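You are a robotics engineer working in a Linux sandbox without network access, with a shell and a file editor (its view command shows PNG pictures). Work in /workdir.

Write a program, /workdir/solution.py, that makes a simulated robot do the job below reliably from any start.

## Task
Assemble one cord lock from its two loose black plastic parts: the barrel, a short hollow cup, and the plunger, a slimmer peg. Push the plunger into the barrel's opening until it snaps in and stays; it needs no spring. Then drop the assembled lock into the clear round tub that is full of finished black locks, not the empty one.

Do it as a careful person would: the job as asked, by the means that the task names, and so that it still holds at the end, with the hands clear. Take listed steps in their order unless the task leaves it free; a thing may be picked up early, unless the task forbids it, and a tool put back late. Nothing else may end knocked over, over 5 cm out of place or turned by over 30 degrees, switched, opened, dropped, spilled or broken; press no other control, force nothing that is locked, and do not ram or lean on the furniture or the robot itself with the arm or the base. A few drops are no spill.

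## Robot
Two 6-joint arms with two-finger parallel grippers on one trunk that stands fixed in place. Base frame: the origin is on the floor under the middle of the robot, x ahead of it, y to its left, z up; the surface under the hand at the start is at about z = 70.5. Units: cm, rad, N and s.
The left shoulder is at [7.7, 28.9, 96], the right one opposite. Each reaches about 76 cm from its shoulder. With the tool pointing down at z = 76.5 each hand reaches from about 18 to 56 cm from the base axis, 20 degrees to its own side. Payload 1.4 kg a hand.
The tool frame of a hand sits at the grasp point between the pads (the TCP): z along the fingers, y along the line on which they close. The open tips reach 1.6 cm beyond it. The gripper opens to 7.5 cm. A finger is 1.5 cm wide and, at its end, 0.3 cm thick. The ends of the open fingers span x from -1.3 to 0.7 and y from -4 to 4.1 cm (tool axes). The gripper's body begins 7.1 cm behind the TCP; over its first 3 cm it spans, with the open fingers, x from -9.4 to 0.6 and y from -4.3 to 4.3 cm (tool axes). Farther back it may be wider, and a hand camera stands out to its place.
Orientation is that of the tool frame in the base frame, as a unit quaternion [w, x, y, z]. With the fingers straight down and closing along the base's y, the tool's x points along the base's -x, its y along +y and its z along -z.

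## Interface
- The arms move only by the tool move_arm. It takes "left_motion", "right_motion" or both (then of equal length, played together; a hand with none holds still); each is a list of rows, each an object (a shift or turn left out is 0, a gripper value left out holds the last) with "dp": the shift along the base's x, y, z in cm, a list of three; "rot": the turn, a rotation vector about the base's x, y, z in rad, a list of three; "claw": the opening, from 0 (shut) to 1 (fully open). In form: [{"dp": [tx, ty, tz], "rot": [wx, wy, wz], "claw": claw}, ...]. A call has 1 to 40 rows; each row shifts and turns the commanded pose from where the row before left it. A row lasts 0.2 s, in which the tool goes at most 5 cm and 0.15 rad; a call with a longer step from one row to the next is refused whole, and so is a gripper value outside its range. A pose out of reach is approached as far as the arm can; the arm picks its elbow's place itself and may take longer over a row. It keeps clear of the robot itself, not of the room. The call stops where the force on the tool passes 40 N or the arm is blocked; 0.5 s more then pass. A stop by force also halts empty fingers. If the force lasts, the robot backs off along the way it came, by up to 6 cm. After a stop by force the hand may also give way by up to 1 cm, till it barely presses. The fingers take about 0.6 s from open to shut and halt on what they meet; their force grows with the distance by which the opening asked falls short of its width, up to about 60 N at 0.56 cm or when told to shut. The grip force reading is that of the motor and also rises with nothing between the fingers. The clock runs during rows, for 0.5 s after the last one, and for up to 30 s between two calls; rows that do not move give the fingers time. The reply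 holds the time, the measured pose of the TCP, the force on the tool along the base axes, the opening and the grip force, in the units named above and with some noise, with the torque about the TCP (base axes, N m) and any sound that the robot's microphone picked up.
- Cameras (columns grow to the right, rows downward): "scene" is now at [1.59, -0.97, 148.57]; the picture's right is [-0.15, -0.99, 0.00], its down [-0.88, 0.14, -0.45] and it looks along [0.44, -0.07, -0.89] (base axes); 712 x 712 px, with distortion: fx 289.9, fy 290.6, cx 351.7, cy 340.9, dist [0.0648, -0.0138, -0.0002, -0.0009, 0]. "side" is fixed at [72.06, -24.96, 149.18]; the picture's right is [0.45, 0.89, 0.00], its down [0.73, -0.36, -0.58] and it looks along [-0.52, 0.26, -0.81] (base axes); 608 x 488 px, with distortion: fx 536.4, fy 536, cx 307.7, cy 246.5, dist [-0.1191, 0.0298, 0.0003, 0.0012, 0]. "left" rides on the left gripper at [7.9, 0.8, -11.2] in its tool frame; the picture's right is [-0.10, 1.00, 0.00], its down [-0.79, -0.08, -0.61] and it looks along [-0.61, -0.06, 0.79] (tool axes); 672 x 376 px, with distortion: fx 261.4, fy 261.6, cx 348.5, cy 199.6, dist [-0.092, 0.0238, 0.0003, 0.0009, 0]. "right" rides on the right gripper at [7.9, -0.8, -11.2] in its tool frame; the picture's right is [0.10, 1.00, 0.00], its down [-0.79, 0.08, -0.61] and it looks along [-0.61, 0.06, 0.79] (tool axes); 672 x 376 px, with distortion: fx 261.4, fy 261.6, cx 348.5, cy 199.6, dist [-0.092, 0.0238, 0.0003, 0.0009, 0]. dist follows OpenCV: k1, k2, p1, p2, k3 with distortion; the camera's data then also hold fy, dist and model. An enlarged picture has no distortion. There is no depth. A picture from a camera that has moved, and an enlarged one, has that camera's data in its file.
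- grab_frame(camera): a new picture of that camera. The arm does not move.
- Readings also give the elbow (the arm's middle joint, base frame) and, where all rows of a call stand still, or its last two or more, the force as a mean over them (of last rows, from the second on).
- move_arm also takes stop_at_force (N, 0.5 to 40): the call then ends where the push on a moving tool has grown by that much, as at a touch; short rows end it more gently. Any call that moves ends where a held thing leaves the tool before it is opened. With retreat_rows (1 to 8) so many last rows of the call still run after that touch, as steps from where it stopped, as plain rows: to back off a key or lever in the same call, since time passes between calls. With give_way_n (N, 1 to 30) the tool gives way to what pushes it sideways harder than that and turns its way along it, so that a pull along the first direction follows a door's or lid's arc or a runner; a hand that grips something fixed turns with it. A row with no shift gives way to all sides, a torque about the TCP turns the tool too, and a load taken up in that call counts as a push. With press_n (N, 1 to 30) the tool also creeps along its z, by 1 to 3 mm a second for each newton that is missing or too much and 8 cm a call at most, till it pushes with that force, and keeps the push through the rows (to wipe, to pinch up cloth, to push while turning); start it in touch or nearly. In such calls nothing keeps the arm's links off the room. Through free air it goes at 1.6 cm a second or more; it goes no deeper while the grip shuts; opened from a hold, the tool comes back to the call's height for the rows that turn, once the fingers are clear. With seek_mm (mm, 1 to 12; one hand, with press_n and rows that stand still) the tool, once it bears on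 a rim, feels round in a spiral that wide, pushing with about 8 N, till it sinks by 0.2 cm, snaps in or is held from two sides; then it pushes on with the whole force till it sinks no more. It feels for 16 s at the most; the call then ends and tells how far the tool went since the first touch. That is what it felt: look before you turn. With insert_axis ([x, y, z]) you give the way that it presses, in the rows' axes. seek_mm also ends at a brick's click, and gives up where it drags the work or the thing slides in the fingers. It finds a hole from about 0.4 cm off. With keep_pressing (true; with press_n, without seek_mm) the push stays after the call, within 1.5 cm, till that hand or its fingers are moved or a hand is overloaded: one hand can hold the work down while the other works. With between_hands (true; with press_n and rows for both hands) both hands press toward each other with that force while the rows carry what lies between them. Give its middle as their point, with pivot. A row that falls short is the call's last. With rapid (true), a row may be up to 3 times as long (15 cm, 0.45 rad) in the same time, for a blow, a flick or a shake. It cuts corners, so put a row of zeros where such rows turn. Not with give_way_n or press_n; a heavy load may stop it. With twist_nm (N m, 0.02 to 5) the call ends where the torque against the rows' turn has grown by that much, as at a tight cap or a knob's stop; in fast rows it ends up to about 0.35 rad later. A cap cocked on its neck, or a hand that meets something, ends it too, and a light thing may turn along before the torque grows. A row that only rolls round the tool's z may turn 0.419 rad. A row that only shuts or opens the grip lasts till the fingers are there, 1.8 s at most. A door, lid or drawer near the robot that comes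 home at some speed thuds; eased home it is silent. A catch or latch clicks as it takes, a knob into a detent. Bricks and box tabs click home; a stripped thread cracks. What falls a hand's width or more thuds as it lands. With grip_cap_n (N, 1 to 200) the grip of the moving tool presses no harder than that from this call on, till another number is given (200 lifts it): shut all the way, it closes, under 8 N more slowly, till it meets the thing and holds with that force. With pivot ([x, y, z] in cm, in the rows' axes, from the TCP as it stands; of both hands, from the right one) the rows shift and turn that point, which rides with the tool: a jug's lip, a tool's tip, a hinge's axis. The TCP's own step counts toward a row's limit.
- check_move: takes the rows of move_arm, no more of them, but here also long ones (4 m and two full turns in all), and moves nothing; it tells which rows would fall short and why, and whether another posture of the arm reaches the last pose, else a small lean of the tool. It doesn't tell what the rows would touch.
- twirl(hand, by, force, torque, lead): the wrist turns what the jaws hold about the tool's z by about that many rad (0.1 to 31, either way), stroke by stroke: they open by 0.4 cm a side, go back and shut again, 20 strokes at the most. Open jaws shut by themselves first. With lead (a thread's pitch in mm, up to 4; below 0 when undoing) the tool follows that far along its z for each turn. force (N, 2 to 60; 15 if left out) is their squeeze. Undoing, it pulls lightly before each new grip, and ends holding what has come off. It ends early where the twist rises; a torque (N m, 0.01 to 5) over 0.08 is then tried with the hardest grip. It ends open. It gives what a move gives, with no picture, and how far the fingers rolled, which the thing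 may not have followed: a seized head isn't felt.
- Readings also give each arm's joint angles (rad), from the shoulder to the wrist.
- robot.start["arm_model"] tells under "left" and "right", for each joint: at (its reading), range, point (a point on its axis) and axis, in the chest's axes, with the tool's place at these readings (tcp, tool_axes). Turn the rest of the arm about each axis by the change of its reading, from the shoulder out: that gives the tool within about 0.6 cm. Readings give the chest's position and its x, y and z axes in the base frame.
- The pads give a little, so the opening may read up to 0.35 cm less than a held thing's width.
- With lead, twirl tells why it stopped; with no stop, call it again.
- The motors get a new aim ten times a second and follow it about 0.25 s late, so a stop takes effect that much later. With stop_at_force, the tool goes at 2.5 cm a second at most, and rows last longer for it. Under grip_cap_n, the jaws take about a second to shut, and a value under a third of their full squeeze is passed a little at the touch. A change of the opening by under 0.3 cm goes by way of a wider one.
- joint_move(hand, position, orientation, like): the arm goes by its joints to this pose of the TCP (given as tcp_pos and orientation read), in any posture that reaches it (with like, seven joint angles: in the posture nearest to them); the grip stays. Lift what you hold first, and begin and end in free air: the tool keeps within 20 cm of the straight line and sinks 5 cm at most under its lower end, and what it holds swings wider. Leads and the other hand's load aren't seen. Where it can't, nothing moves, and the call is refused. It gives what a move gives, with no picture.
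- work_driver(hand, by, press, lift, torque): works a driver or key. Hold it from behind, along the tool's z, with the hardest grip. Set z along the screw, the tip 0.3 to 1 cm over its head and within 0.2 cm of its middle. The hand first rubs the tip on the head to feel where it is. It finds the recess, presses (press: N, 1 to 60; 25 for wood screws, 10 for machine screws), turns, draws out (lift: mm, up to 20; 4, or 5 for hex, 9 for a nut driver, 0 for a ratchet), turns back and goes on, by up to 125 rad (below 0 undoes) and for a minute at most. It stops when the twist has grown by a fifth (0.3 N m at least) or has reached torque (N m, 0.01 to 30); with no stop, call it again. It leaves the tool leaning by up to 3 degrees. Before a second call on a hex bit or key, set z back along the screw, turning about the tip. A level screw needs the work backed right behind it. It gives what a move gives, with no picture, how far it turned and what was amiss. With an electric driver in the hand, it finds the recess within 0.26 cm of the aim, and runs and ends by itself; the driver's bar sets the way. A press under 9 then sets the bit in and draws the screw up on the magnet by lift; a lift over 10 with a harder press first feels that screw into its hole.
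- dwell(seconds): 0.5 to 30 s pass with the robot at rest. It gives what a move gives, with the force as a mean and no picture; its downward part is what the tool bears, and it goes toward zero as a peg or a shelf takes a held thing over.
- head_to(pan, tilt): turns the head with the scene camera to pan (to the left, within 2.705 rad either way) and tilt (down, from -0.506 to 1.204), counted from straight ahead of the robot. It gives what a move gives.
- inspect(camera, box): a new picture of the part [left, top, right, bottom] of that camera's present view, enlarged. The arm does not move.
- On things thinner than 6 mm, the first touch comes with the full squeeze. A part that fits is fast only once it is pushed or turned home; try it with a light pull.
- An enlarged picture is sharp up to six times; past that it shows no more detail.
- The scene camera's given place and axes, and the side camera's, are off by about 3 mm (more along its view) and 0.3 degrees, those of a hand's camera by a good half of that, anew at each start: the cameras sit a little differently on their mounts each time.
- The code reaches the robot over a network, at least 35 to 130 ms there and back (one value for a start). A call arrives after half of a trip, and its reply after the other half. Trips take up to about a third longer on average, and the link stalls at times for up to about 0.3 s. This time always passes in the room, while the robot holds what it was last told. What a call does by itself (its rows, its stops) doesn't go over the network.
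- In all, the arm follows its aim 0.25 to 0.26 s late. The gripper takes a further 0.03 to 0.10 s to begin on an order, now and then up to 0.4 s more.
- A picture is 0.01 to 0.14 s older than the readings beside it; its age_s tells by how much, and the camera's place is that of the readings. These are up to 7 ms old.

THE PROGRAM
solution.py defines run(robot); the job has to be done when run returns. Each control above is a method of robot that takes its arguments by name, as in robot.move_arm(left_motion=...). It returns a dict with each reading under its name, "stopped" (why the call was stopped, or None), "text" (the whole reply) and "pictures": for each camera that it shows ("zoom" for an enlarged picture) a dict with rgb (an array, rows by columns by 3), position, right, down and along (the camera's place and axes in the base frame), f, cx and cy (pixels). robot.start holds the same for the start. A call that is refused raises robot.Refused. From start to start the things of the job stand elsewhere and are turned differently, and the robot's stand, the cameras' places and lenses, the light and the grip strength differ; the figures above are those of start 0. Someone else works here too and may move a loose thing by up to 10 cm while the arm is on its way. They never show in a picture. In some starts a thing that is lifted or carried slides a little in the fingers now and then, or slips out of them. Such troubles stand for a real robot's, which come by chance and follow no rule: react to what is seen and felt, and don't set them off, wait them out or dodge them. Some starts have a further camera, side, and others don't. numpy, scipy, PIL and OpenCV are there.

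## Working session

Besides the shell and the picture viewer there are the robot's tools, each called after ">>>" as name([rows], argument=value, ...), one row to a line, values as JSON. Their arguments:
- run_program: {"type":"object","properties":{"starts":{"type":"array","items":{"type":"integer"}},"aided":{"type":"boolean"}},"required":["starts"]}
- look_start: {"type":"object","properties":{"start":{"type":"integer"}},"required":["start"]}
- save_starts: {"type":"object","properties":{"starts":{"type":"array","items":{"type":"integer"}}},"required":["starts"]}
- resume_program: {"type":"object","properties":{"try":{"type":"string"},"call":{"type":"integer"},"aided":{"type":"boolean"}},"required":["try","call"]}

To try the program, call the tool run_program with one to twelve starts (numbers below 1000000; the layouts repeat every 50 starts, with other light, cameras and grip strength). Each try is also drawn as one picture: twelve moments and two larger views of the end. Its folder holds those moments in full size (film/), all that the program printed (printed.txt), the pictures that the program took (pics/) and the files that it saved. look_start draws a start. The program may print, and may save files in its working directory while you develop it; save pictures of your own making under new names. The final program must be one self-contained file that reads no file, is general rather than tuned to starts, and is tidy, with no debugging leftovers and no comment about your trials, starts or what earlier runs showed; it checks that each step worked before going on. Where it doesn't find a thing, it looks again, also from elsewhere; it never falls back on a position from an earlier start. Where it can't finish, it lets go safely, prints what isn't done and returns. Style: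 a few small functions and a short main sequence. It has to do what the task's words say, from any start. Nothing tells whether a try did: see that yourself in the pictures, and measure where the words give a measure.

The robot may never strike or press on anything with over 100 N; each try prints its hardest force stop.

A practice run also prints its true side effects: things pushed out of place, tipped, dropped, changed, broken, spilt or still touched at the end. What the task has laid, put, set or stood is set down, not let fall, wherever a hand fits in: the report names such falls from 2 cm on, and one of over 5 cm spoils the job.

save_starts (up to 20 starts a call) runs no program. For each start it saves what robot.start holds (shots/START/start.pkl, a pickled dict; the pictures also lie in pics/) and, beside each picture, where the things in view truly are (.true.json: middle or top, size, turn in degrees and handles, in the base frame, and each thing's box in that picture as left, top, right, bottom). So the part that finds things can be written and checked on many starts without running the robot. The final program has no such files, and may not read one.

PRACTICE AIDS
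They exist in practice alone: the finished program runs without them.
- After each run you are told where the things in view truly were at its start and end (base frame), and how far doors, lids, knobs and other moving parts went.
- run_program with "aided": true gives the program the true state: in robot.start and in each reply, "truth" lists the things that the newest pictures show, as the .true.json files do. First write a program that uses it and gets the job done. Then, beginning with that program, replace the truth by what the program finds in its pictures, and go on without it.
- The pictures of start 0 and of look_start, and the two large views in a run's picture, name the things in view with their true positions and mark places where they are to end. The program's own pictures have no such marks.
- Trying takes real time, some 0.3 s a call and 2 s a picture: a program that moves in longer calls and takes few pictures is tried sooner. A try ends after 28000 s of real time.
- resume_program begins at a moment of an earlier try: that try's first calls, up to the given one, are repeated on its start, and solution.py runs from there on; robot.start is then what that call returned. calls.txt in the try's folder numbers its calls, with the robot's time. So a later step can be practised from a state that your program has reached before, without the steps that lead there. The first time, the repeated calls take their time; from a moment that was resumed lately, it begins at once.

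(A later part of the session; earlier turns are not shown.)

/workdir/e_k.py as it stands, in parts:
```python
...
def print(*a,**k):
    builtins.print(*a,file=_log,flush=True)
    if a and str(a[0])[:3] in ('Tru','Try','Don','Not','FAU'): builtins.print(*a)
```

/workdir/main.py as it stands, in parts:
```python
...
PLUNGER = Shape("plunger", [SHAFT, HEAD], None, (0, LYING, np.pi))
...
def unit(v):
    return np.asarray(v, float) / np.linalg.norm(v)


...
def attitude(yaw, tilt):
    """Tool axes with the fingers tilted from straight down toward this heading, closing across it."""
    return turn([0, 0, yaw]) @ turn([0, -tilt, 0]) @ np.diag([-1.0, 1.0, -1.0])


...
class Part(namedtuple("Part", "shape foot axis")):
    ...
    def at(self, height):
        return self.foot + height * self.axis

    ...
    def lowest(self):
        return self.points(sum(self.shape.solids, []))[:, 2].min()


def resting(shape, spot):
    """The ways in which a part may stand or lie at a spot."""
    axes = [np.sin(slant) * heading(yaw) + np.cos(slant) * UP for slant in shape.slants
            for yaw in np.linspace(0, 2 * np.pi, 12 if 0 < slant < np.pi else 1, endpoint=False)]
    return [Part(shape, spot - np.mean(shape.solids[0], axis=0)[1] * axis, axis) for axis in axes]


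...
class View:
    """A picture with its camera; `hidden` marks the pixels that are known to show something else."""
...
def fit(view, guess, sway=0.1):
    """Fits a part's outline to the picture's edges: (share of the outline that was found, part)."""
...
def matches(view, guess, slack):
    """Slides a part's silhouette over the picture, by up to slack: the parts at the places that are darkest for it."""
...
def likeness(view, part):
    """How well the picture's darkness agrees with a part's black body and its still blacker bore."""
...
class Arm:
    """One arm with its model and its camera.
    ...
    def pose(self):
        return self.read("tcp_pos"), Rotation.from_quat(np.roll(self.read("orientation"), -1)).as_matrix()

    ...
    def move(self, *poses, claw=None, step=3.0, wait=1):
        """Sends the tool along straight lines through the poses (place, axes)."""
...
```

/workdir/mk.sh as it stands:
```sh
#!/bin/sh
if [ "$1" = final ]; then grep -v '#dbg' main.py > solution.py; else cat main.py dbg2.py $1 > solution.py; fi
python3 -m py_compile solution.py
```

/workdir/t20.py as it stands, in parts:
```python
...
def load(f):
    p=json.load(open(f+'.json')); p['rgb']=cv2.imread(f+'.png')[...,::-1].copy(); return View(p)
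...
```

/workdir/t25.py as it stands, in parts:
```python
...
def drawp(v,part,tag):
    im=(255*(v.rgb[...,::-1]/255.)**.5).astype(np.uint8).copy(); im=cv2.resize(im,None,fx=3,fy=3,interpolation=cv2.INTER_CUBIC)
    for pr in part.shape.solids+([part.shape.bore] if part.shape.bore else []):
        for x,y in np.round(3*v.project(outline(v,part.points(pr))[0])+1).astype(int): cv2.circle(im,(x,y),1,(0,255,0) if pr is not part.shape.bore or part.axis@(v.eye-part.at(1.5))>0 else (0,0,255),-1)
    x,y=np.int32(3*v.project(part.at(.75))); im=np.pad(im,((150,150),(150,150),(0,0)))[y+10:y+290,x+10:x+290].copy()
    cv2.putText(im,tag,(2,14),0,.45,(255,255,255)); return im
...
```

```bash
cd /workdir; grep -v '^spot' runs/079_start7256/log.txt | cut -c1-210 | head -48; echo ======; grep -v '^spot' runs/079_start7251/log.txt | cut -c1-230 | head -110
```

```text
FAULT ['lay:-0.9']
tip [-0.22 -0.06 -0.2 ] 0.0027438774226067053
 m1 1.00 plunger [65.03 -0.1  69.53] [ 0.9 -0.9 57.3] score 1.143 margin 0.155
 m2 1.00 plunger [65.07 -0.06 69.8 ] [ 1.6 -1.2 57.3] score 1.105 
 m3 0.97 plunger [65.11 -0.07 69.9 ] [ 1.7 -1.4 57.3] score 1.105 
grip miss [ 0.15 -0.09 -1.03] calls 7
 m4 0.97 plunger [65.14 -0.13 69.9 ] [ 2.1 -1.8 57.2] score 1.089 
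grip miss [ 0.   -0.07  0.24] calls 12
 m5 0.98 plunger [65.16 -0.05 69.99] [ 2.1 -1.6 57.2] score 1.096 
grip miss [ 0.   -0.05  0.14] calls 26
 m6 0.97 plunger [65.14 -0.08 69.99] [ 1.9 -1.4 57.2] score 1.092 
grip miss [ 0.05 -0.07 -0.01] calls 33
 m7 1.00 plunger [65.17 -0.04 71.89] [ 2.7 -2.2 57.2] score 1.177 
 held [ 1.09 -0.07  2.12] [-0.74 -0.01 -0.67] width 0.93 h 1.05
stop 0 1 [64.87  0.01 69.63] [65.2  -0.13 71.45] [0.27 1.76 0.   0.32 0.08 0.83 0.59] time_s: 81.2
left_tcp_pos: [65.2, -0.13, 71.45]
left_orientation: [0.262, 0.037, 0.838, -0.476]
left_wrist_force: [-3.5, 2.7, 4.5]
left_moment: [-0.04, -0.08, -0.01]
left_gripper_width: 0.93
left_grip_force: 50.4
left_joint angles: [0.272, 1.758, 0.0, 0.321, 0.082, 0.826, 0.595]
left_elbow: [32.91, 22.49, 91.1]
left hand out of reach, approached as far as the arm can: row 1 (row 1: the arm is stretched; short by 0.4 cm and 0.0 rad)
right_tcp_pos: [22.27, -50.16, 98.28]
right_orientation: [0.042,
Trying again: the arm stopped: out of reach.
 m8 0.00 score 0.000 
 m9 1.00 plunger [45.41 29.24 72.57] [15.1  0.4 55.3] score 1.165 
 held [ 1.08 -0.08  2.14] [-0.74 -0.   -0.67] width 0.91 h 1.05
 m10 1.00 barrel [53.26 10.36 69.3 ] [ 3.  -1.3 57.2] score 1.103 margin 0.029
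lean 0.1609243147481223
 m11 0.72 barrel [53.81 10.89 69.75] [-1.3  2.4 57.2] score 1.050 
 m12 1.00 plunger [53.89 10.06 70.61] [-5.6  2.6 57. ] score 1.163 
 held [ 1.06 -0.08  2.16] [-0.74 -0.   -0.67] width 0.91 h 1.05
entry ahead -1.045 radial -1.156 side 0.781 calls 72 [ 1.06 -0.08  2.16]
 m13 0.69 barrel [54.67 11.72 69.6 ] [-2.6  3.7 57.1] score 0.690 
Trying again: the barrel has gone from under the plunger.
 m14 0.00 score 0.000 
 m15 1.00 plunger [45.24 29.36 72.63] [14.9  0.2 55.3] score 1.167 
 held [ 1.06 -0.08  2.15] [-0.75 -0.   -0.67] width 0.93 h 1.05
 m16 1.00 barrel [53.74 12.45 69.87] [ -7.1 -49.7  27.6] score 1.012 margin 0.024
Set down 0.8418587463455167 [46.05 29.4  71.5 ] [ 0.73  0.   -0.68]
touch [75.75 75.49 75.14 74.93 74.67 74.33 74.05 73.68 73.48 73.21 72.93 72.66 72.33 72.14 71.96 71.89 71.88 71.85 71.84] [45.25 29.45 72.44]
 m18 0.98 barrel [53.78 12.65 70.31] [ -7.  -49.7  27.7] score 1.073 margin 0.079
 m19 1.00 barrel [53.18 13.05 70.64] [ -6.8 -50.1  26.9] score 1.100 
 m20 1.00 barrel [53.26 13.02 70.79] [ -6.8 -50.   27.1] score 1.104 
grip miss [ 0.03  0.02 -0.89] calls 113
======
FAULT ['lay:0.9']
tip [ 0.28 -0.13 -0.06] 0.0014273295212687276
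 m1 0.99 plunger [64.87 -6.39 71.32] [-1.8 -0.7 57.3] score 1.144 margin 0.204
 m2 1.00 plunger [64.86 -6.2  71.29] [-3.2 -0.4 57.2] score 1.100 
 m3 0.97 plunger [64.58 -6.14 71.46] [-3.8 -0.2 57.2] score 1.095 
grip miss [-0.4   0.01 -1.1 ] calls 7
 m4 0.96 plunger [64.49 -6.16 71.42] [-3.5 -0.1 57.2] score 1.084 
grip miss [-0.23 -0.13 -0.04] calls 15
 m5 0.94 plunger [64.51 -6.2  71.47] [-3.6  0.1 57.2] score 1.073 
grip miss [ 0.1  -0.12  0.12] calls 23
 m6 0.97 plunger [64.52 -6.18 71.48] [-3.8  0.2 57.2] score 1.079 
grip miss [-0.04  0.04  0.1 ] calls 25
 m7 1.00 plunger [64.38 -6.12 74.15] [-2.9 -0.7 57.2] score 1.173 
 held [ 1.56 -0.12  2.1 ] [-0.76 -0.03 -0.65] width 0.95 h 0.91
touch [79.17 79.03 78.72 78.73 78.52 78.17 77.84 77.77 77.31 77.13 77.09 76.68 76.66 76.26 75.95 75.75 75.51 75.22 75.06 75.05 74.41 74.34 74.05 73.65 73.45 73.44 73.31 73.25 71.84 72.33 72.82 73.16] [63.79 -5.85 71.01]
Trying again: laid.
 m8 0.84 plunger [65.28 -4.14 72.3 ] [-56.6  -5.7   6.9] score 1.017 margin 0.025
 m9 0.76 plunger [67.48 -4.82 71.24] [-56.4   3.2   9.3] score 0.821 
 m10 0.00 score 0.000 
Trying again: the part has gone from under the fingers.
 m11 0.81 plunger [65.39 -4.2  72.25] [-56.5  -6.7   6.9] score 1.010 margin 0.016
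 m12 0.67 plunger [67.53 -4.78 71.22] [-56.5  -1.3   9.5] score 0.667 
Trying again: the part has gone from under the fingers.
 m13 0.74 plunger [65.19 -3.79 72.49] [-51.1  25.1   6.4] score 0.947 margin 0.019
 m14 0.57 plunger [66.94 -5.19 71.36] [-50.5  26.4   6.1] score 0.571 
Trying again: the part has gone from under the fingers.
 m15 1.00 plunger [65.74 -4.38 71.95] [-50.8 -26.    5.3] score 1.020 margin 0.033
 m16 1.00 plunger [66.16 -4.27 71.87] [-49.6 -28.3   4. ] score 0.986 
 m17 1.00 plunger [66.28 -4.09 71.86] [-48.6 -30.2   2.9] score 0.962 
grip miss [-0.38  0.6  -2.98] calls 84
 m18 1.00 plunger [66.12 -4.16 71.84] [-48.8 -29.9   2.9] score 0.986 
grip miss [-0.15 -0.01 -0.14] calls 88
 m19 1.00 plunger [66.12 -4.2  71.85] [-48.7 -30.    2.9] score 0.990 
grip miss [ 0.04 -0.15  0.04] calls 91
 m20 0.99 plunger [66.11 -4.26 71.84] [-48.8 -29.8   2.9] score 0.985 
grip miss [-0.06 -0.09 -0.03] calls 93
Set down -0.5603313557850598 [47.55 28.05 71.5 ] [-0.07  0.51 -0.86]
stop 0 19 [47.36 28.18 77.24] [58.86 13.1  77.44] [ 0.34  0.88  0.    1.55 -0.01  1.7   0.1 ] time_s: 193.6
left_tcp_pos: [58.86, 13.1, 77.44]
left_orientation: [0.359, 0.087, 0.929, -0.018]
left_wrist_force: [-3.1, 2.1, -0.3]
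left_moment: [-0.03, 0.03, -0.03]
left_gripper_width: 0.0
left_grip_force: 44.1
left_joint angles: [0.34, 0.878, 0.0, 1.552, -0.012, 1.703, 0.105]
left_elbow: [26.99, 22.5, 112.89]
right_tcp_pos: [21.93, -49.82, 98.68]
right_orientation: [0.043, 0.435, 0.899, -0.023]
right_wrist_force: [-0.1, 0.6, 0.8]
right_moment: [0.03, 0.05, 0.02]
right_gripper_width: 7.51
righ
Trying again: the arm stopped: stopped in row 11 (left hand): the held thing left the tool; the commanded pose is now the measured one.
 m21 0.86 plunger [59.28  9.17 72.29] [-55.5 -12.2   7.1] score 0.992 margin 0.040
 m22 0.67 plunger [58.25  8.23 72.56] [-55.8 -11.1   6.5] score 0.667 
Trying again: the part has gone from under the fingers.
 m23 0.84 plunger [59.28  9.17 72.28] [-55.5 -12.3   7.2] score 0.987 margin 0.031
 m24 0.66 plunger [59.61  8.43 71.77] [-54.3 -16.5   7.8] score 0.660 
Trying again: the part has gone from under the fingers.
 m25 0.84 plunger [59.29  9.16 72.24] [-55.4 -12.7   7.2] score 0.989 margin 0.023
 m26 0.75 plunger [61.59  8.98 70.86] [-53.9 -17.6   8.4] score 0.851 
 m27 0.88 plunger [61.53  8.91 71.16] [-55.3 -13.4   7. ] score 0.840 
grip miss [ 0.13  0.14 -0.63] calls 111
 m28 0.91 plunger [61.17  8.9  71.28] [-55.3 -14.2   5.3] score 0.847 
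grip miss [-0.66  0.11 -0.16] calls 115
 m29 0.87 plunger [61.26  8.85 71.27] [-55.5 -12.9   6.1] score 0.821 
grip miss [-0.27 -0.07 -0.21] calls 127
 m30 0.84 plunger [61.46  8.8  71.09] [-55.6 -12.4   6.4] score 0.808 
grip miss [ 0.18 -0.13 -0.27] calls 143
 m31 0.87 plunger [61.38  8.81 70.95] [-55.6 -12.2   6.2] score 0.820 
grip miss [ 0.11 -0.12 -0.25] calls 155
 m32 0.91 plunger [61.24  8.78 70.88] [-55.7 -12.4   5.3] score 0.849 
grip miss [-0.06 -0.11 -0.23] calls 167
 m33 0.93 plunger [61.15  8.81 70.77] [-55.6 -12.7   4.9] score 0.867 
grip miss [-0.11 -0.09 -0.24] calls 186
 m34 0.92 plunger [61.1   8.82 70.67] [-55.6 -13.    4.6] score 0.880 
grip miss [-0.14 -0.06 -0.25] calls 205
 m35 0.92 plunger [60.98  8.84 70.62] [-55.5 -13.9   3.5] score 0.900 
grip miss [-0.21 -0.04 -0.23] calls 225
stop 0 1 [55.88 10.3  62.68] [59.3   8.78 72.9 ] [0.53 1.13 0.   1.29 0.07 2.21 0.47] time_s: 353.0
left_tcp_pos: [59.3, 8.78, 72.9]
left_orientation: [0.41, -0.077, 0.901, 0.118]
left_wrist_force: [2.3, -3.9, 3.5]
left_moment: [0.0, 0.07, 0.03]
left_gripper_width: 2.38
left_grip_force: 0.1
left_joint angles: [0.525, 1.133, 0.0, 1.288, 0.068, 2.215, 0.473]
left_elbow: [28.38, 17.0, 107.2]
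right_tcp_pos: [21.97, -49.8, 98.69]
right_orientation: [0.043, 0.434, 0.9, -0.023]
right_wrist_force: [0.2, -1.1, 0.1]
right_moment: [0.02, 0.02, 0.02]
right_gripper_width: 7.51
right_grip_forc
Trying again: the arm stopped: stopped in row 1 (left hand): the force on the tool passed its limit at 40 N (the readings are from after the stop); the commanded pose is now the measured one.
 m36 0.98 plunger [61.08  8.32 71.43] [-50.2 -27.2   4.5] score 0.900 margin 0.003
 m37 0.79 plunger [60.45  8.94 71.16] [-48.3 -30.5   3.9] score 1.011 
 m38 0.84 plunger [60.21  9.02 71.28] [-48.3 -29.9   7.2] score 1.069 
grip miss [-0.35  0.28 -0.54] calls 233
 m39 0.90 plunger [60.18  8.98 71.26] [-48.9 -28.9   7.3] score 1.057 
grip miss [-0.14 -0.02  0.04] calls 239
 m40 0.95 plunger [60.26  8.93 71.25] [-49.8 -27.3   7.2] score 1.064 
grip miss [ 0.14 -0.1   0.  ] calls 241
 m41 0.87 plunger [60.17  8.97 71.26] [-48.9 -28.8   7.8] score 1.050 
grip miss [-0.08 -0.04  0.02] calls 243
Set down -0.6411320339254907 [47.55 28.05 71.5 ] [-0.08  0.58 -0.81]
touch [75.99 75.94 75.56 75.37 75.21 75.01 74.72 74.38 74.08 73.86 73.78 73.38 73.16 72.96 72.8  72.43 72.21 72.1  72.1  72.06 72.06] [47.9  26.51 71.52]
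Trying again: the plunger has fallen over.
 m43 0.99 plunger [48.71 27.55 71.01] [-1.  -1.3 57.3] score 1.134 margin 0.182
 m44 0.88 plunger [48.66 27.91 70.66] [-1.4 -1.4 57.3] score 1.049 
```

```bash
cd /workdir && cat tile.py | head -20; python3 tile.py v/a.png 3 1 0.7 runs/079_start7251/d008_m.jpg runs/079_start7251/d009_m.jpg runs/079_start7251/d014_m.jpg runs/079_start7251/d021_m.jpg runs/079_start7251/d022_m.jpg runs/079_start7251/d026_m.jpg runs/079_start7251/d027_m.jpg runs/079_start7251/d030_m.jpg runs/079_start7251/d035_m.jpg; grep -n -i "out of reach" -r runs/*/log.txt | grep -v "Trying" | cut -c1-260 | head
```

```text
import sys, cv2, numpy as np, os
def tile(files,out,cols=2,gamma=1.0,scale=1.0):
    ims=[]
    for f in files:
        im=cv2.imread(f)
        if gamma!=1: im=(255*(im/255.)**gamma).astype(np.uint8)
        if scale!=1: im=cv2.resize(im,None,fx=scale,fy=scale,interpolation=cv2.INTER_AREA)
        cv2.putText(im,os.path.basename(f)[:-4],(4,14),0,.5,(0,255,0),1); ims.append(im)
    h=max(i.shape[0] for i in ims); w=max(i.shape[1] for i in ims)
    rows=(len(ims)+cols-1)//cols
    M=np.zeros((rows*h,cols*w,3),np.uint8)
    for k,im in enumerate(ims): M[k//cols*h:k//cols*h+im.shape[0],k%cols*w:k%cols*w+im.shape[1]]=im
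    cv2.imwrite(out,M)
if __name__=='__main__':
    tile(sys.argv[5:],sys.argv[1],int(sys.argv[2]),float(sys.argv[3]),float(sys.argv[4]))
runs/025_start9/log.txt:16:left hand out of reach, approached as far as the arm can: row 23 (row 23: the arm can't take that pose from this posture; short by 1.9 cm and 0.052 rad)
runs/025_start9/log.txt:28:head pan, tilt: [0.002, 1.051] None [56.4  -3.07 78.09] [55.29 -1.28 98.95] ['stopped', 'text', 'time_s', 'left_tcp_pos', 'left_orientation', 'left_wrist_force', 'left_moment', 'left_gripper_width', 'left_grip_force', 'left_joint ang
runs/026_start9/log.txt:410:SETBACK the arm stopped: out of reach 305.7
runs/026_start9/log.txt:411:SETBACK the arm stopped: out of reach 309.2
runs/028_start22/log.txt:93:SETBACK the arm stopped: out of reach 133.9
runs/028_start22/log.txt:94:SETBACK the arm stopped: out of reach 134.9
runs/053_start2009/log.txt:22:left hand out of reach, approached as far as the arm can: row 2 (row 2: the arm is stretched; short by 1.2 cm and 0.0 rad)
runs/053_start2009/log.txt:35:left hand out of reach, approached as far as the arm can: row 4 (row 4: the arm is stretched; short by 0.8 cm and 0.0 rad)
runs/053_start2009/log.txt:57:left hand out of reach, approached as far as the arm can: row 3 (row 3: the arm is stretched; short by 1.0 cm and 0.0 rad)
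runs/053_start2009/log.txt:70:left hand out of reach, approached as far as the arm can: row 4 (row 4: the arm is stretched; short by 0.8 cm and 0.0 rad)
```

View /workdir/v/a.png

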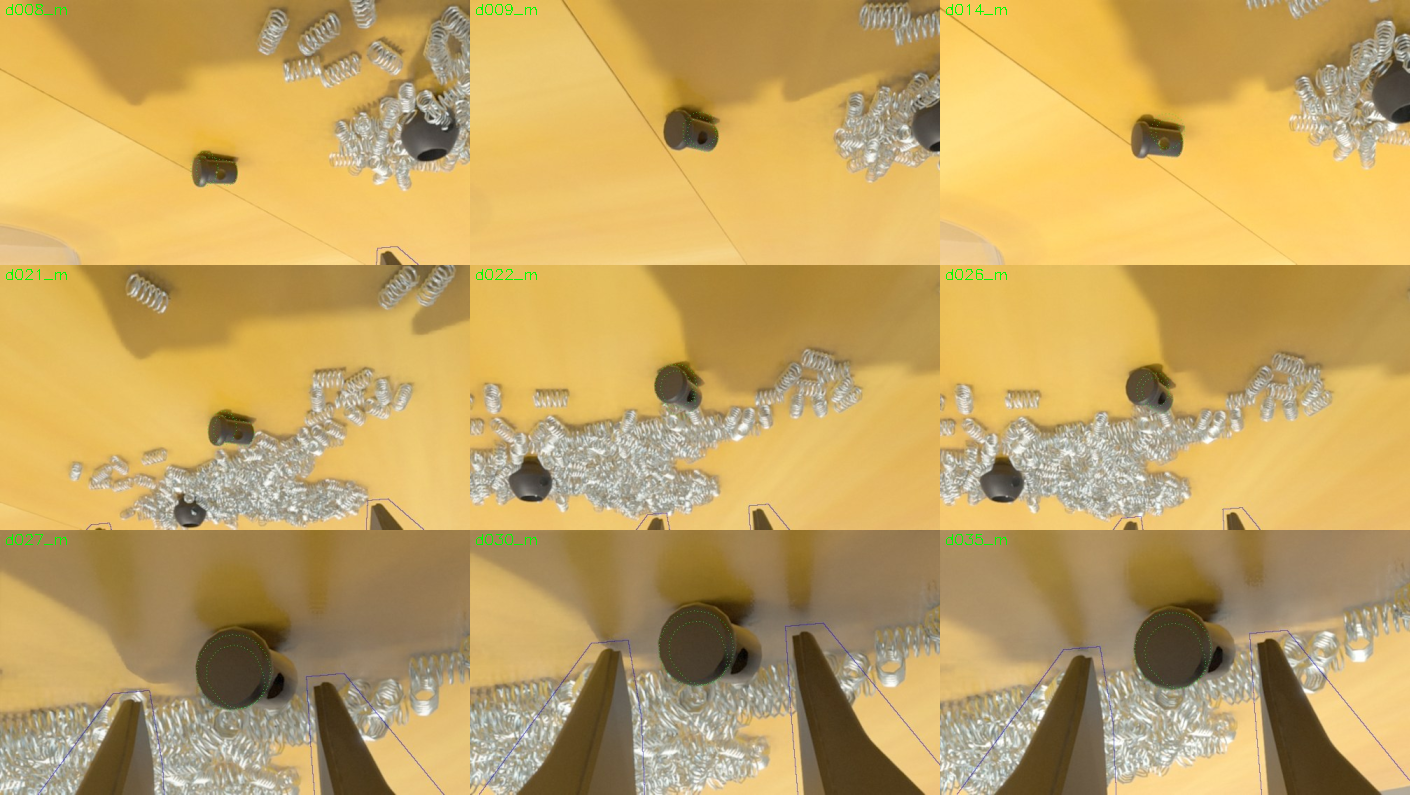

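```bash
cd /workdir && cat > e_o.py <<'EOF'
def run(robot):
    arm=Arm(robot,'left')
    arm.move((np.array([60,15,85.]),attitude(-.2,.8)))
    p0=arm.pose()[0]
    for d in (12,14,16,22):
        arm.reply=r=robot.move_arm(left_motion=[{'dp':[d/10,0,0]}]*10)
        p1=arm.pose()[0]; t=[l for l in r['text'].splitlines() if 'reach' in l or 'command' in l]
        arm.reply=robot.move_arm(left_motion=[{'dp':[-d/10,0,0]}]*10)
        print('Out',d,p0,p1,arm.pose()[0],r['stopped'],t)
        p0=arm.pose()[0]
    print('Keys',list(r))
EOF
./mk.sh e_o.py; sed -n 1,12p runs/079_start7251/calls.txt | cut -c1-200; ls runs/079_start7251/pics | head -50 | tr '\n' ' '; cat t27.py
```

```text
1 1.4 s head_to
2 5.1 s move_arm
3 7.1 s move_arm
4 7.2 s inspect
5 10.8 s move_arm
6 10.9 s grab_frame
7 11.0 s inspect
8 18.4 s move_arm
9 18.5 s inspect
10 25.7 s move_arm
11 25.8 s inspect
12 26.9 s move_arm
000_left.json 000_left.png 000_right.json 000_right.png 000_scene.json 000_scene.png 000_side.json 000_side.png 005_zoom.json 005_zoom.png 008_scene.json 008_scene.png 009_zoom.json 009_zoom.png 012_zoom.json 012_zoom.png 015_zoom.json 015_zoom.png 018_zoom.json 018_zoom.png 028_zoom.json 028_zoom.png 039_zoom.json 039_zoom.png 042_zoom.json 042_zoom.png 046_zoom.json 046_zoom.png 093_scene.json 093_scene.png 094_zoom.json 094_zoom.png 097_zoom.json 097_zoom.png 100_zoom.json 100_zoom.png 103_zoom.json 103_zoom.png 107_scene.json 107_scene.png 108_zoom.json 108_zoom.png 111_zoom.json 111_zoom.png 113_zoom.json 113_zoom.png 117_scene.json 117_scene.png 118_zoom.json 118_zoom.png from t25 import *
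F=['053_start2021/k031','055_start4023/k044','055_start4030/k023']+['065_start96/k%03d'%n for n in (26,30,43,45,58,60,68,70,81,83)]
F+=[f[5:-4] for s in ('062_start6175','062_start6051','062_start6125','062_start6001','062_start6075','068_start7025','068_start7020','068_start7046') for f in sorted(glob.glob('runs/%s/k*.pkl'%s))[-1:]]
ims=[]
for f in F:
    v,spot=loadk('runs/'+f+'.pkl'); fits=allfits(v,spot)
    sc=[(likeness(v,p)+.15*s+.06*p.axis[2],p) for s,p in fits if s>.7]
    if not sc: print(f,'none'); continue
    b,p=max(sc,key=lambda x:x[0]); o=max([s for s,q in sc if q.shape.name!=p.shape.name or q.axis@p.axis<.85]+[0])
    print(f,p.shape.name,np.degrees(p.axis).round(),'%.3f %.3f'%(b,b-o)); ims.append(drawp(v,p,'%s %.3f'%(f[-9:],b-o)))
while len(ims)%7: ims.append(ims[0]*0)
cv2.imwrite('v/c.png',np.vstack([np.hstack(ims[i:i+7]) for i in range(0,len(ims),7)]))
```

>>> run_program(starts=[7251], aided=true)

```text
start 7251: the program ran to its end; ended at 24 s after 9 calls; force stops 0; side effects: none; picture: runs/080_start7251/film.png
truly, at the start (base frame, cm): lock barrel middle [66.6, 3.7, 71.2], turned 132.0 degrees; tub of cord locks middle [41.3, -19.6, 73.8], turned -46.0 degrees
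truly, at the end (base frame, cm): lock barrel middle [66.6, 3.7, 71.2], turned 132.0 degrees; tub of cord locks middle [41.3, -19.6, 73.8], turned -46.0 degrees; lock plunger middle [64.5, -5.0, 71.2], turned -90.0 degrees; empty clear tub middle [66.2, -20.5, 73.8], turned -90.0 degrees
Out 12 [59.97 15.27 85.46] [71.47 14.74 86.07] [59.3  15.24 84.23] None ['left hand out of reach, approached as far as the arm can: row 10 (row 10: the arm is stretched; short by 0.6 cm and 0.0 rad)']
Out 14 [59.3  15.24 84.23] [71.67 14.66 86.3 ] [57.19 15.37 84.19] None ['left hand out of reach, approached as far as the arm can: row 9 (row 9: the arm is stretched; short by 0.6 cm and 0.0 rad)']
Out 16 [57.19 15.37 84.19] [71.54 14.56 86.1 ] [55.54 15.29 84.46] None ['left hand out of reach, approached as far as the arm can: row 9 (row 9: the arm is stretched; short by 0.3 cm and 0.0 rad)']
Out 22 [55.54 15.29 84.46] [71.71 14.72 86.03] [49.36 15.36 84.6 ] None ['left hand out of reach, approached as far as the arm can: row 8 (row 8: the arm is stretched; short by 1.8 cm and 0.0 rad)']
Keys ['stopped', 'text', 'time_s', 'left_tcp_pos', 'left_orientation', 'left_wrist_force', 'left_moment', 'left_gripper_width', 'left_grip_force', 'left_joint angles', 'left_elbow', 'left hand out of reach, approached as far as the arm can', 'right_tcp_pos', 'right_orientation', 'right_wrist_force', 'right_moment', 'right_gripper_width', 'right_grip_force', 'right_joint angles', 'right_elbow', "left joints allow a turn about the tool's z of", 'chest position', 'chest axes', 'head pan, tilt', 'truth', 'pictures']
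```

```bash
cd /workdir && cat t25.py | head -40; cat runs/079_start7251/pics/100_zoom.json; ls runs/079_start7251/pics | grep zoom.png | tr '\n' ' '
```

```text
import sys,pickle,glob,numpy as np,cv2
import clean
from clean import *
def loadk(f):
    d,spot=pickle.load(open(f,'rb')); v=View.__new__(View); v.__dict__.update(d); return v,spot
def allfits(v,spot):
    g=[x for s in SHAPES for x in resting(s,spot)]
    g=g+[x._replace(foot=x.foot+2.5*unit(x.foot-v.eye)) for x in g]
    return [fit(v,st) for x in g for st in matches(v,x,3.5)]
def drawp(v,part,tag):
    im=(255*(v.rgb[...,::-1]/255.)**.5).astype(np.uint8).copy(); im=cv2.resize(im,None,fx=3,fy=3,interpolation=cv2.INTER_CUBIC)
    for pr in part.shape.solids+([part.shape.bore] if part.shape.bore else []):
        for x,y in np.round(3*v.project(outline(v,part.points(pr))[0])+1).astype(int): cv2.circle(im,(x,y),1,(0,255,0) if pr is not part.shape.bore or part.axis@(v.eye-part.at(1.5))>0 else (0,0,255),-1)
    x,y=np.int32(3*v.project(part.at(.75))); im=np.pad(im,((150,150),(150,150),(0,0)))[y+10:y+290,x+10:x+290].copy()
    cv2.putText(im,tag,(2,14),0,.45,(255,255,255)); return im
if __name__=='__main__':
    F=['053_start2021/k031','055_start4023/k044','055_start4030/k023']+['065_start96/k%03d'%n for n in (26,30,43,45,58,60,68,70,81,83)]
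    out={}
    for f in F:
        v,spot=loadk('runs/'+f+'.pkl'); out[f]=allfits(v,spot)
    pickle.dump(out,open('t25.pkl','wb'))
{"position": [50.0, -1.36, 78.38], "right": [0.2059, 0.9737, 0.098], "down": [-0.0349, -0.0929, 0.995], "along": [0.978, -0.2083, 0.0149], "f": 731.8, "cx": 356.7, "cy": 504.3, "age_s": 0.041}005_zoom.png 009_zoom.png 012_zoom.png 015_zoom.png 018_zoom.png 028_zoom.png 039_zoom.png 042_zoom.png 046_zoom.png 094_zoom.png 097_zoom.png 100_zoom.png 103_zoom.png 108_zoom.png 111_zoom.png 113_zoom.png 118_zoom.png 121_zoom.png 123_zoom.png 128_zoom.png 130_zoom.png 133_zoom.png 136_zoom.png 141_zoom.png 146_zoom.png 149_zoom.png 158_zoom.png 160_zoom.png 163_zoom.png 167_zoom.png 169_zoom.png 172_zoom.png 176_zoom.png 178_zoom.png 181_zoom.png 184_zoom.png 189_zoom.png 203_zoom.png 221_zoom.png 234_zoom.png 248_zoom.png 269_zoom.png 290_zoom.png 312_zoom.png 318_zoom.png 320_zoom.png 322_zoom.png 325_zoom.png 333_zoom.png 336_zoom.png 339_zoom.png 368_zoom.png 376_zoom.png 378_zoom.png 380_zoom.png 383_zoom.png 387_zoom.png 393_zoom.png 404_zoom.png 407_zoom.png 408_zoom.png 410_zoom.png 412_zoom.png 438_zoom.png 446_zoom.png 448_zoom.png 450_zoom.png 453_zoom.png 458_zoom.png 465_zoom.png 471_zoom.png 478_zoom.png 483_zoom.png 486_zoom.png 489_zoom.png 490_zoom.png 492_zoom.png 494_zoom.png 520_zoom.png 528_zoom.png 530_zoom.png 532_zoom.png 535_zoom.png 542_zoom.png 553_zoom.png 555_zoom.png 557_zoom.png 561_zoom.png 562_zoom.png 564_zoom.png 567_zoom.png 574_zoom.png 582_zoom.png 588_zoom.png 590_zoom.png 594_zoom.png 596_zoom.png 599_zoom.png 605_zoom.png 608_zoom.png 611_zoom.png 614_zoom.png 
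```

```bash
cd /workdir && grep -v '#dbg' main.py > clean.py && cat > t28.py <<'EOF'
from t25 import *
import json
np.set_printoptions(precision=2,suppress=True,linewidth=200)
def loadp(run,n):
    d=json.load(open('runs/%s/pics/%03d_zoom.json'%(run,n))); d['rgb']=cv2.imread('runs/%s/pics/%03d_zoom.png'%(run,n))[...,::-1].copy(); return View(d)
if __name__=='__main__':
  ims=[]
  for n,spot in [(97,(64.6,-4.3,72.3)),(100,(64.6,-4.3,72.3)),(113,(64.6,-4.3,72.3)),(121,(64.6,-4.3,72.3)),(123,(64.6,-4.3,72.3)),(160,(58.6,9,72.3)),(163,(58.6,9,72.3)),(181,(58.6,9,72.3))]:
    v=loadp('079_start7251',n); spot=np.array(spot)
    g=resting(PLUNGER,spot); g=g+[x._replace(foot=x.foot+2.5*unit(x.foot-v.eye)) for x in g]
    fits=[fit(v,st) for x in g for st in matches(v,x,3.5)]
    sc=sorted([(likeness(v,p)+.15*s+.06*p.axis[2],s,p) for s,p in fits if s>.6],key=lambda x:-x[0])
    print(n); shown=[]
    for b,s,p in sc:
        if all(p.axis@q.axis<.97 for q in shown) and len(shown)<4:
            shown.append(p); print('   %.3f %.2f'%(b,s),p.at(.75),'yaw %.0f'%np.degrees(np.arctan2(p.axis[1],p.axis[0])),'%.2f'%p.axis[2],'low %.2f'%p.lowest())
    row=[drawp(v,p,'%d'%n) for p in shown]
    while len(row)<4: row.append(row[0]*0)
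    ims.append(np.hstack(row))
  cv2.imwrite('v/c.png',np.hstack([np.vstack(ims[:4]),np.vstack(ims[4:])]))
EOF
python3 t28.py
```

```text
97
   1.011 0.81 [64.64 -4.28 72.34] yaw -174 0.12 low 71.85
   0.998 0.93 [64.96 -4.62 72.19] yaw 95 0.10 low 71.71
   0.982 0.79 [64.24 -4.12 72.51] yaw 111 0.11 low 72.03
   0.979 1.00 [65.88 -5.16 71.82] yaw -151 0.08 low 71.32
100
   0.998 1.00 [65.01 -4.73 72.  ] yaw -152 0.09 low 71.51
   0.924 0.67 [64.11 -4.68 72.22] yaw 140 0.13 low 71.73
   0.907 0.81 [66.35 -5.1  71.48] yaw 110 0.16 low 70.96
   0.903 0.64 [64.15 -4.33 72.36] yaw 179 0.15 low 71.85
113
   0.995 1.00 [64.93 -4.7  72.04] yaw -153 0.09 low 71.55
   0.929 0.71 [64.68 -4.77 72.  ] yaw 134 0.11 low 71.52
   0.906 0.62 [64.17 -4.35 72.36] yaw -180 0.15 low 71.86
   0.891 0.77 [66.42 -5.09 71.44] yaw 110 0.16 low 70.93
121
   0.965 0.71 [65.26 -4.33 72.1 ] yaw 169 0.13 low 71.60
   0.952 0.63 [66.12 -5.53 71.35] yaw -153 0.09 low 70.86
   0.923 0.68 [64.85 -3.81 72.41] yaw 152 0.11 low 71.93
   0.915 0.69 [64.93 -4.17 72.27] yaw 92 0.11 low 71.79
123
   0.984 0.92 [64.57 -4.27 72.42] yaw -167 0.13 low 71.92
   0.964 1.00 [65.21 -4.69 72.05] yaw -153 0.09 low 71.56
   0.951 0.85 [65.55 -4.95 71.85] yaw 83 0.12 low 71.36
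   0.927 0.69 [64.61 -4.29 72.41] yaw 59 0.11 low 71.93
160
   0.986 0.83 [58.43  9.07 72.44] yaw -168 0.13 low 71.95
   0.963 1.00 [60.1   8.3  71.72] yaw -148 0.07 low 71.22
   0.959 0.98 [57.95  7.38 75.13] yaw 147 0.12 low 74.64
   0.953 0.82 [59.83  6.43 74.63] yaw 161 0.12 low 74.14
163
   0.982 0.87 [58.78  8.31 71.92] yaw -150 0.10 low 71.44
   0.934 0.73 [57.23  8.02 72.79] yaw -172 0.12 low 72.30
   0.831 0.70 [61.5   8.52 70.59] yaw 65 0.09 low 70.10
   0.813 0.64 [61.62  8.58 70.5 ] yaw 111 0.10 low 70.02
181
   0.987 0.94 [58.9   8.34 71.85] yaw -148 0.11 low 71.37
   0.940 0.70 [57.43  8.08 72.68] yaw -169 0.11 low 72.20
   0.838 0.72 [61.64  8.55 70.53] yaw 64 0.09 low 70.04
   0.817 0.64 [61.61  8.58 70.51] yaw 110 0.11 low 70.03
```

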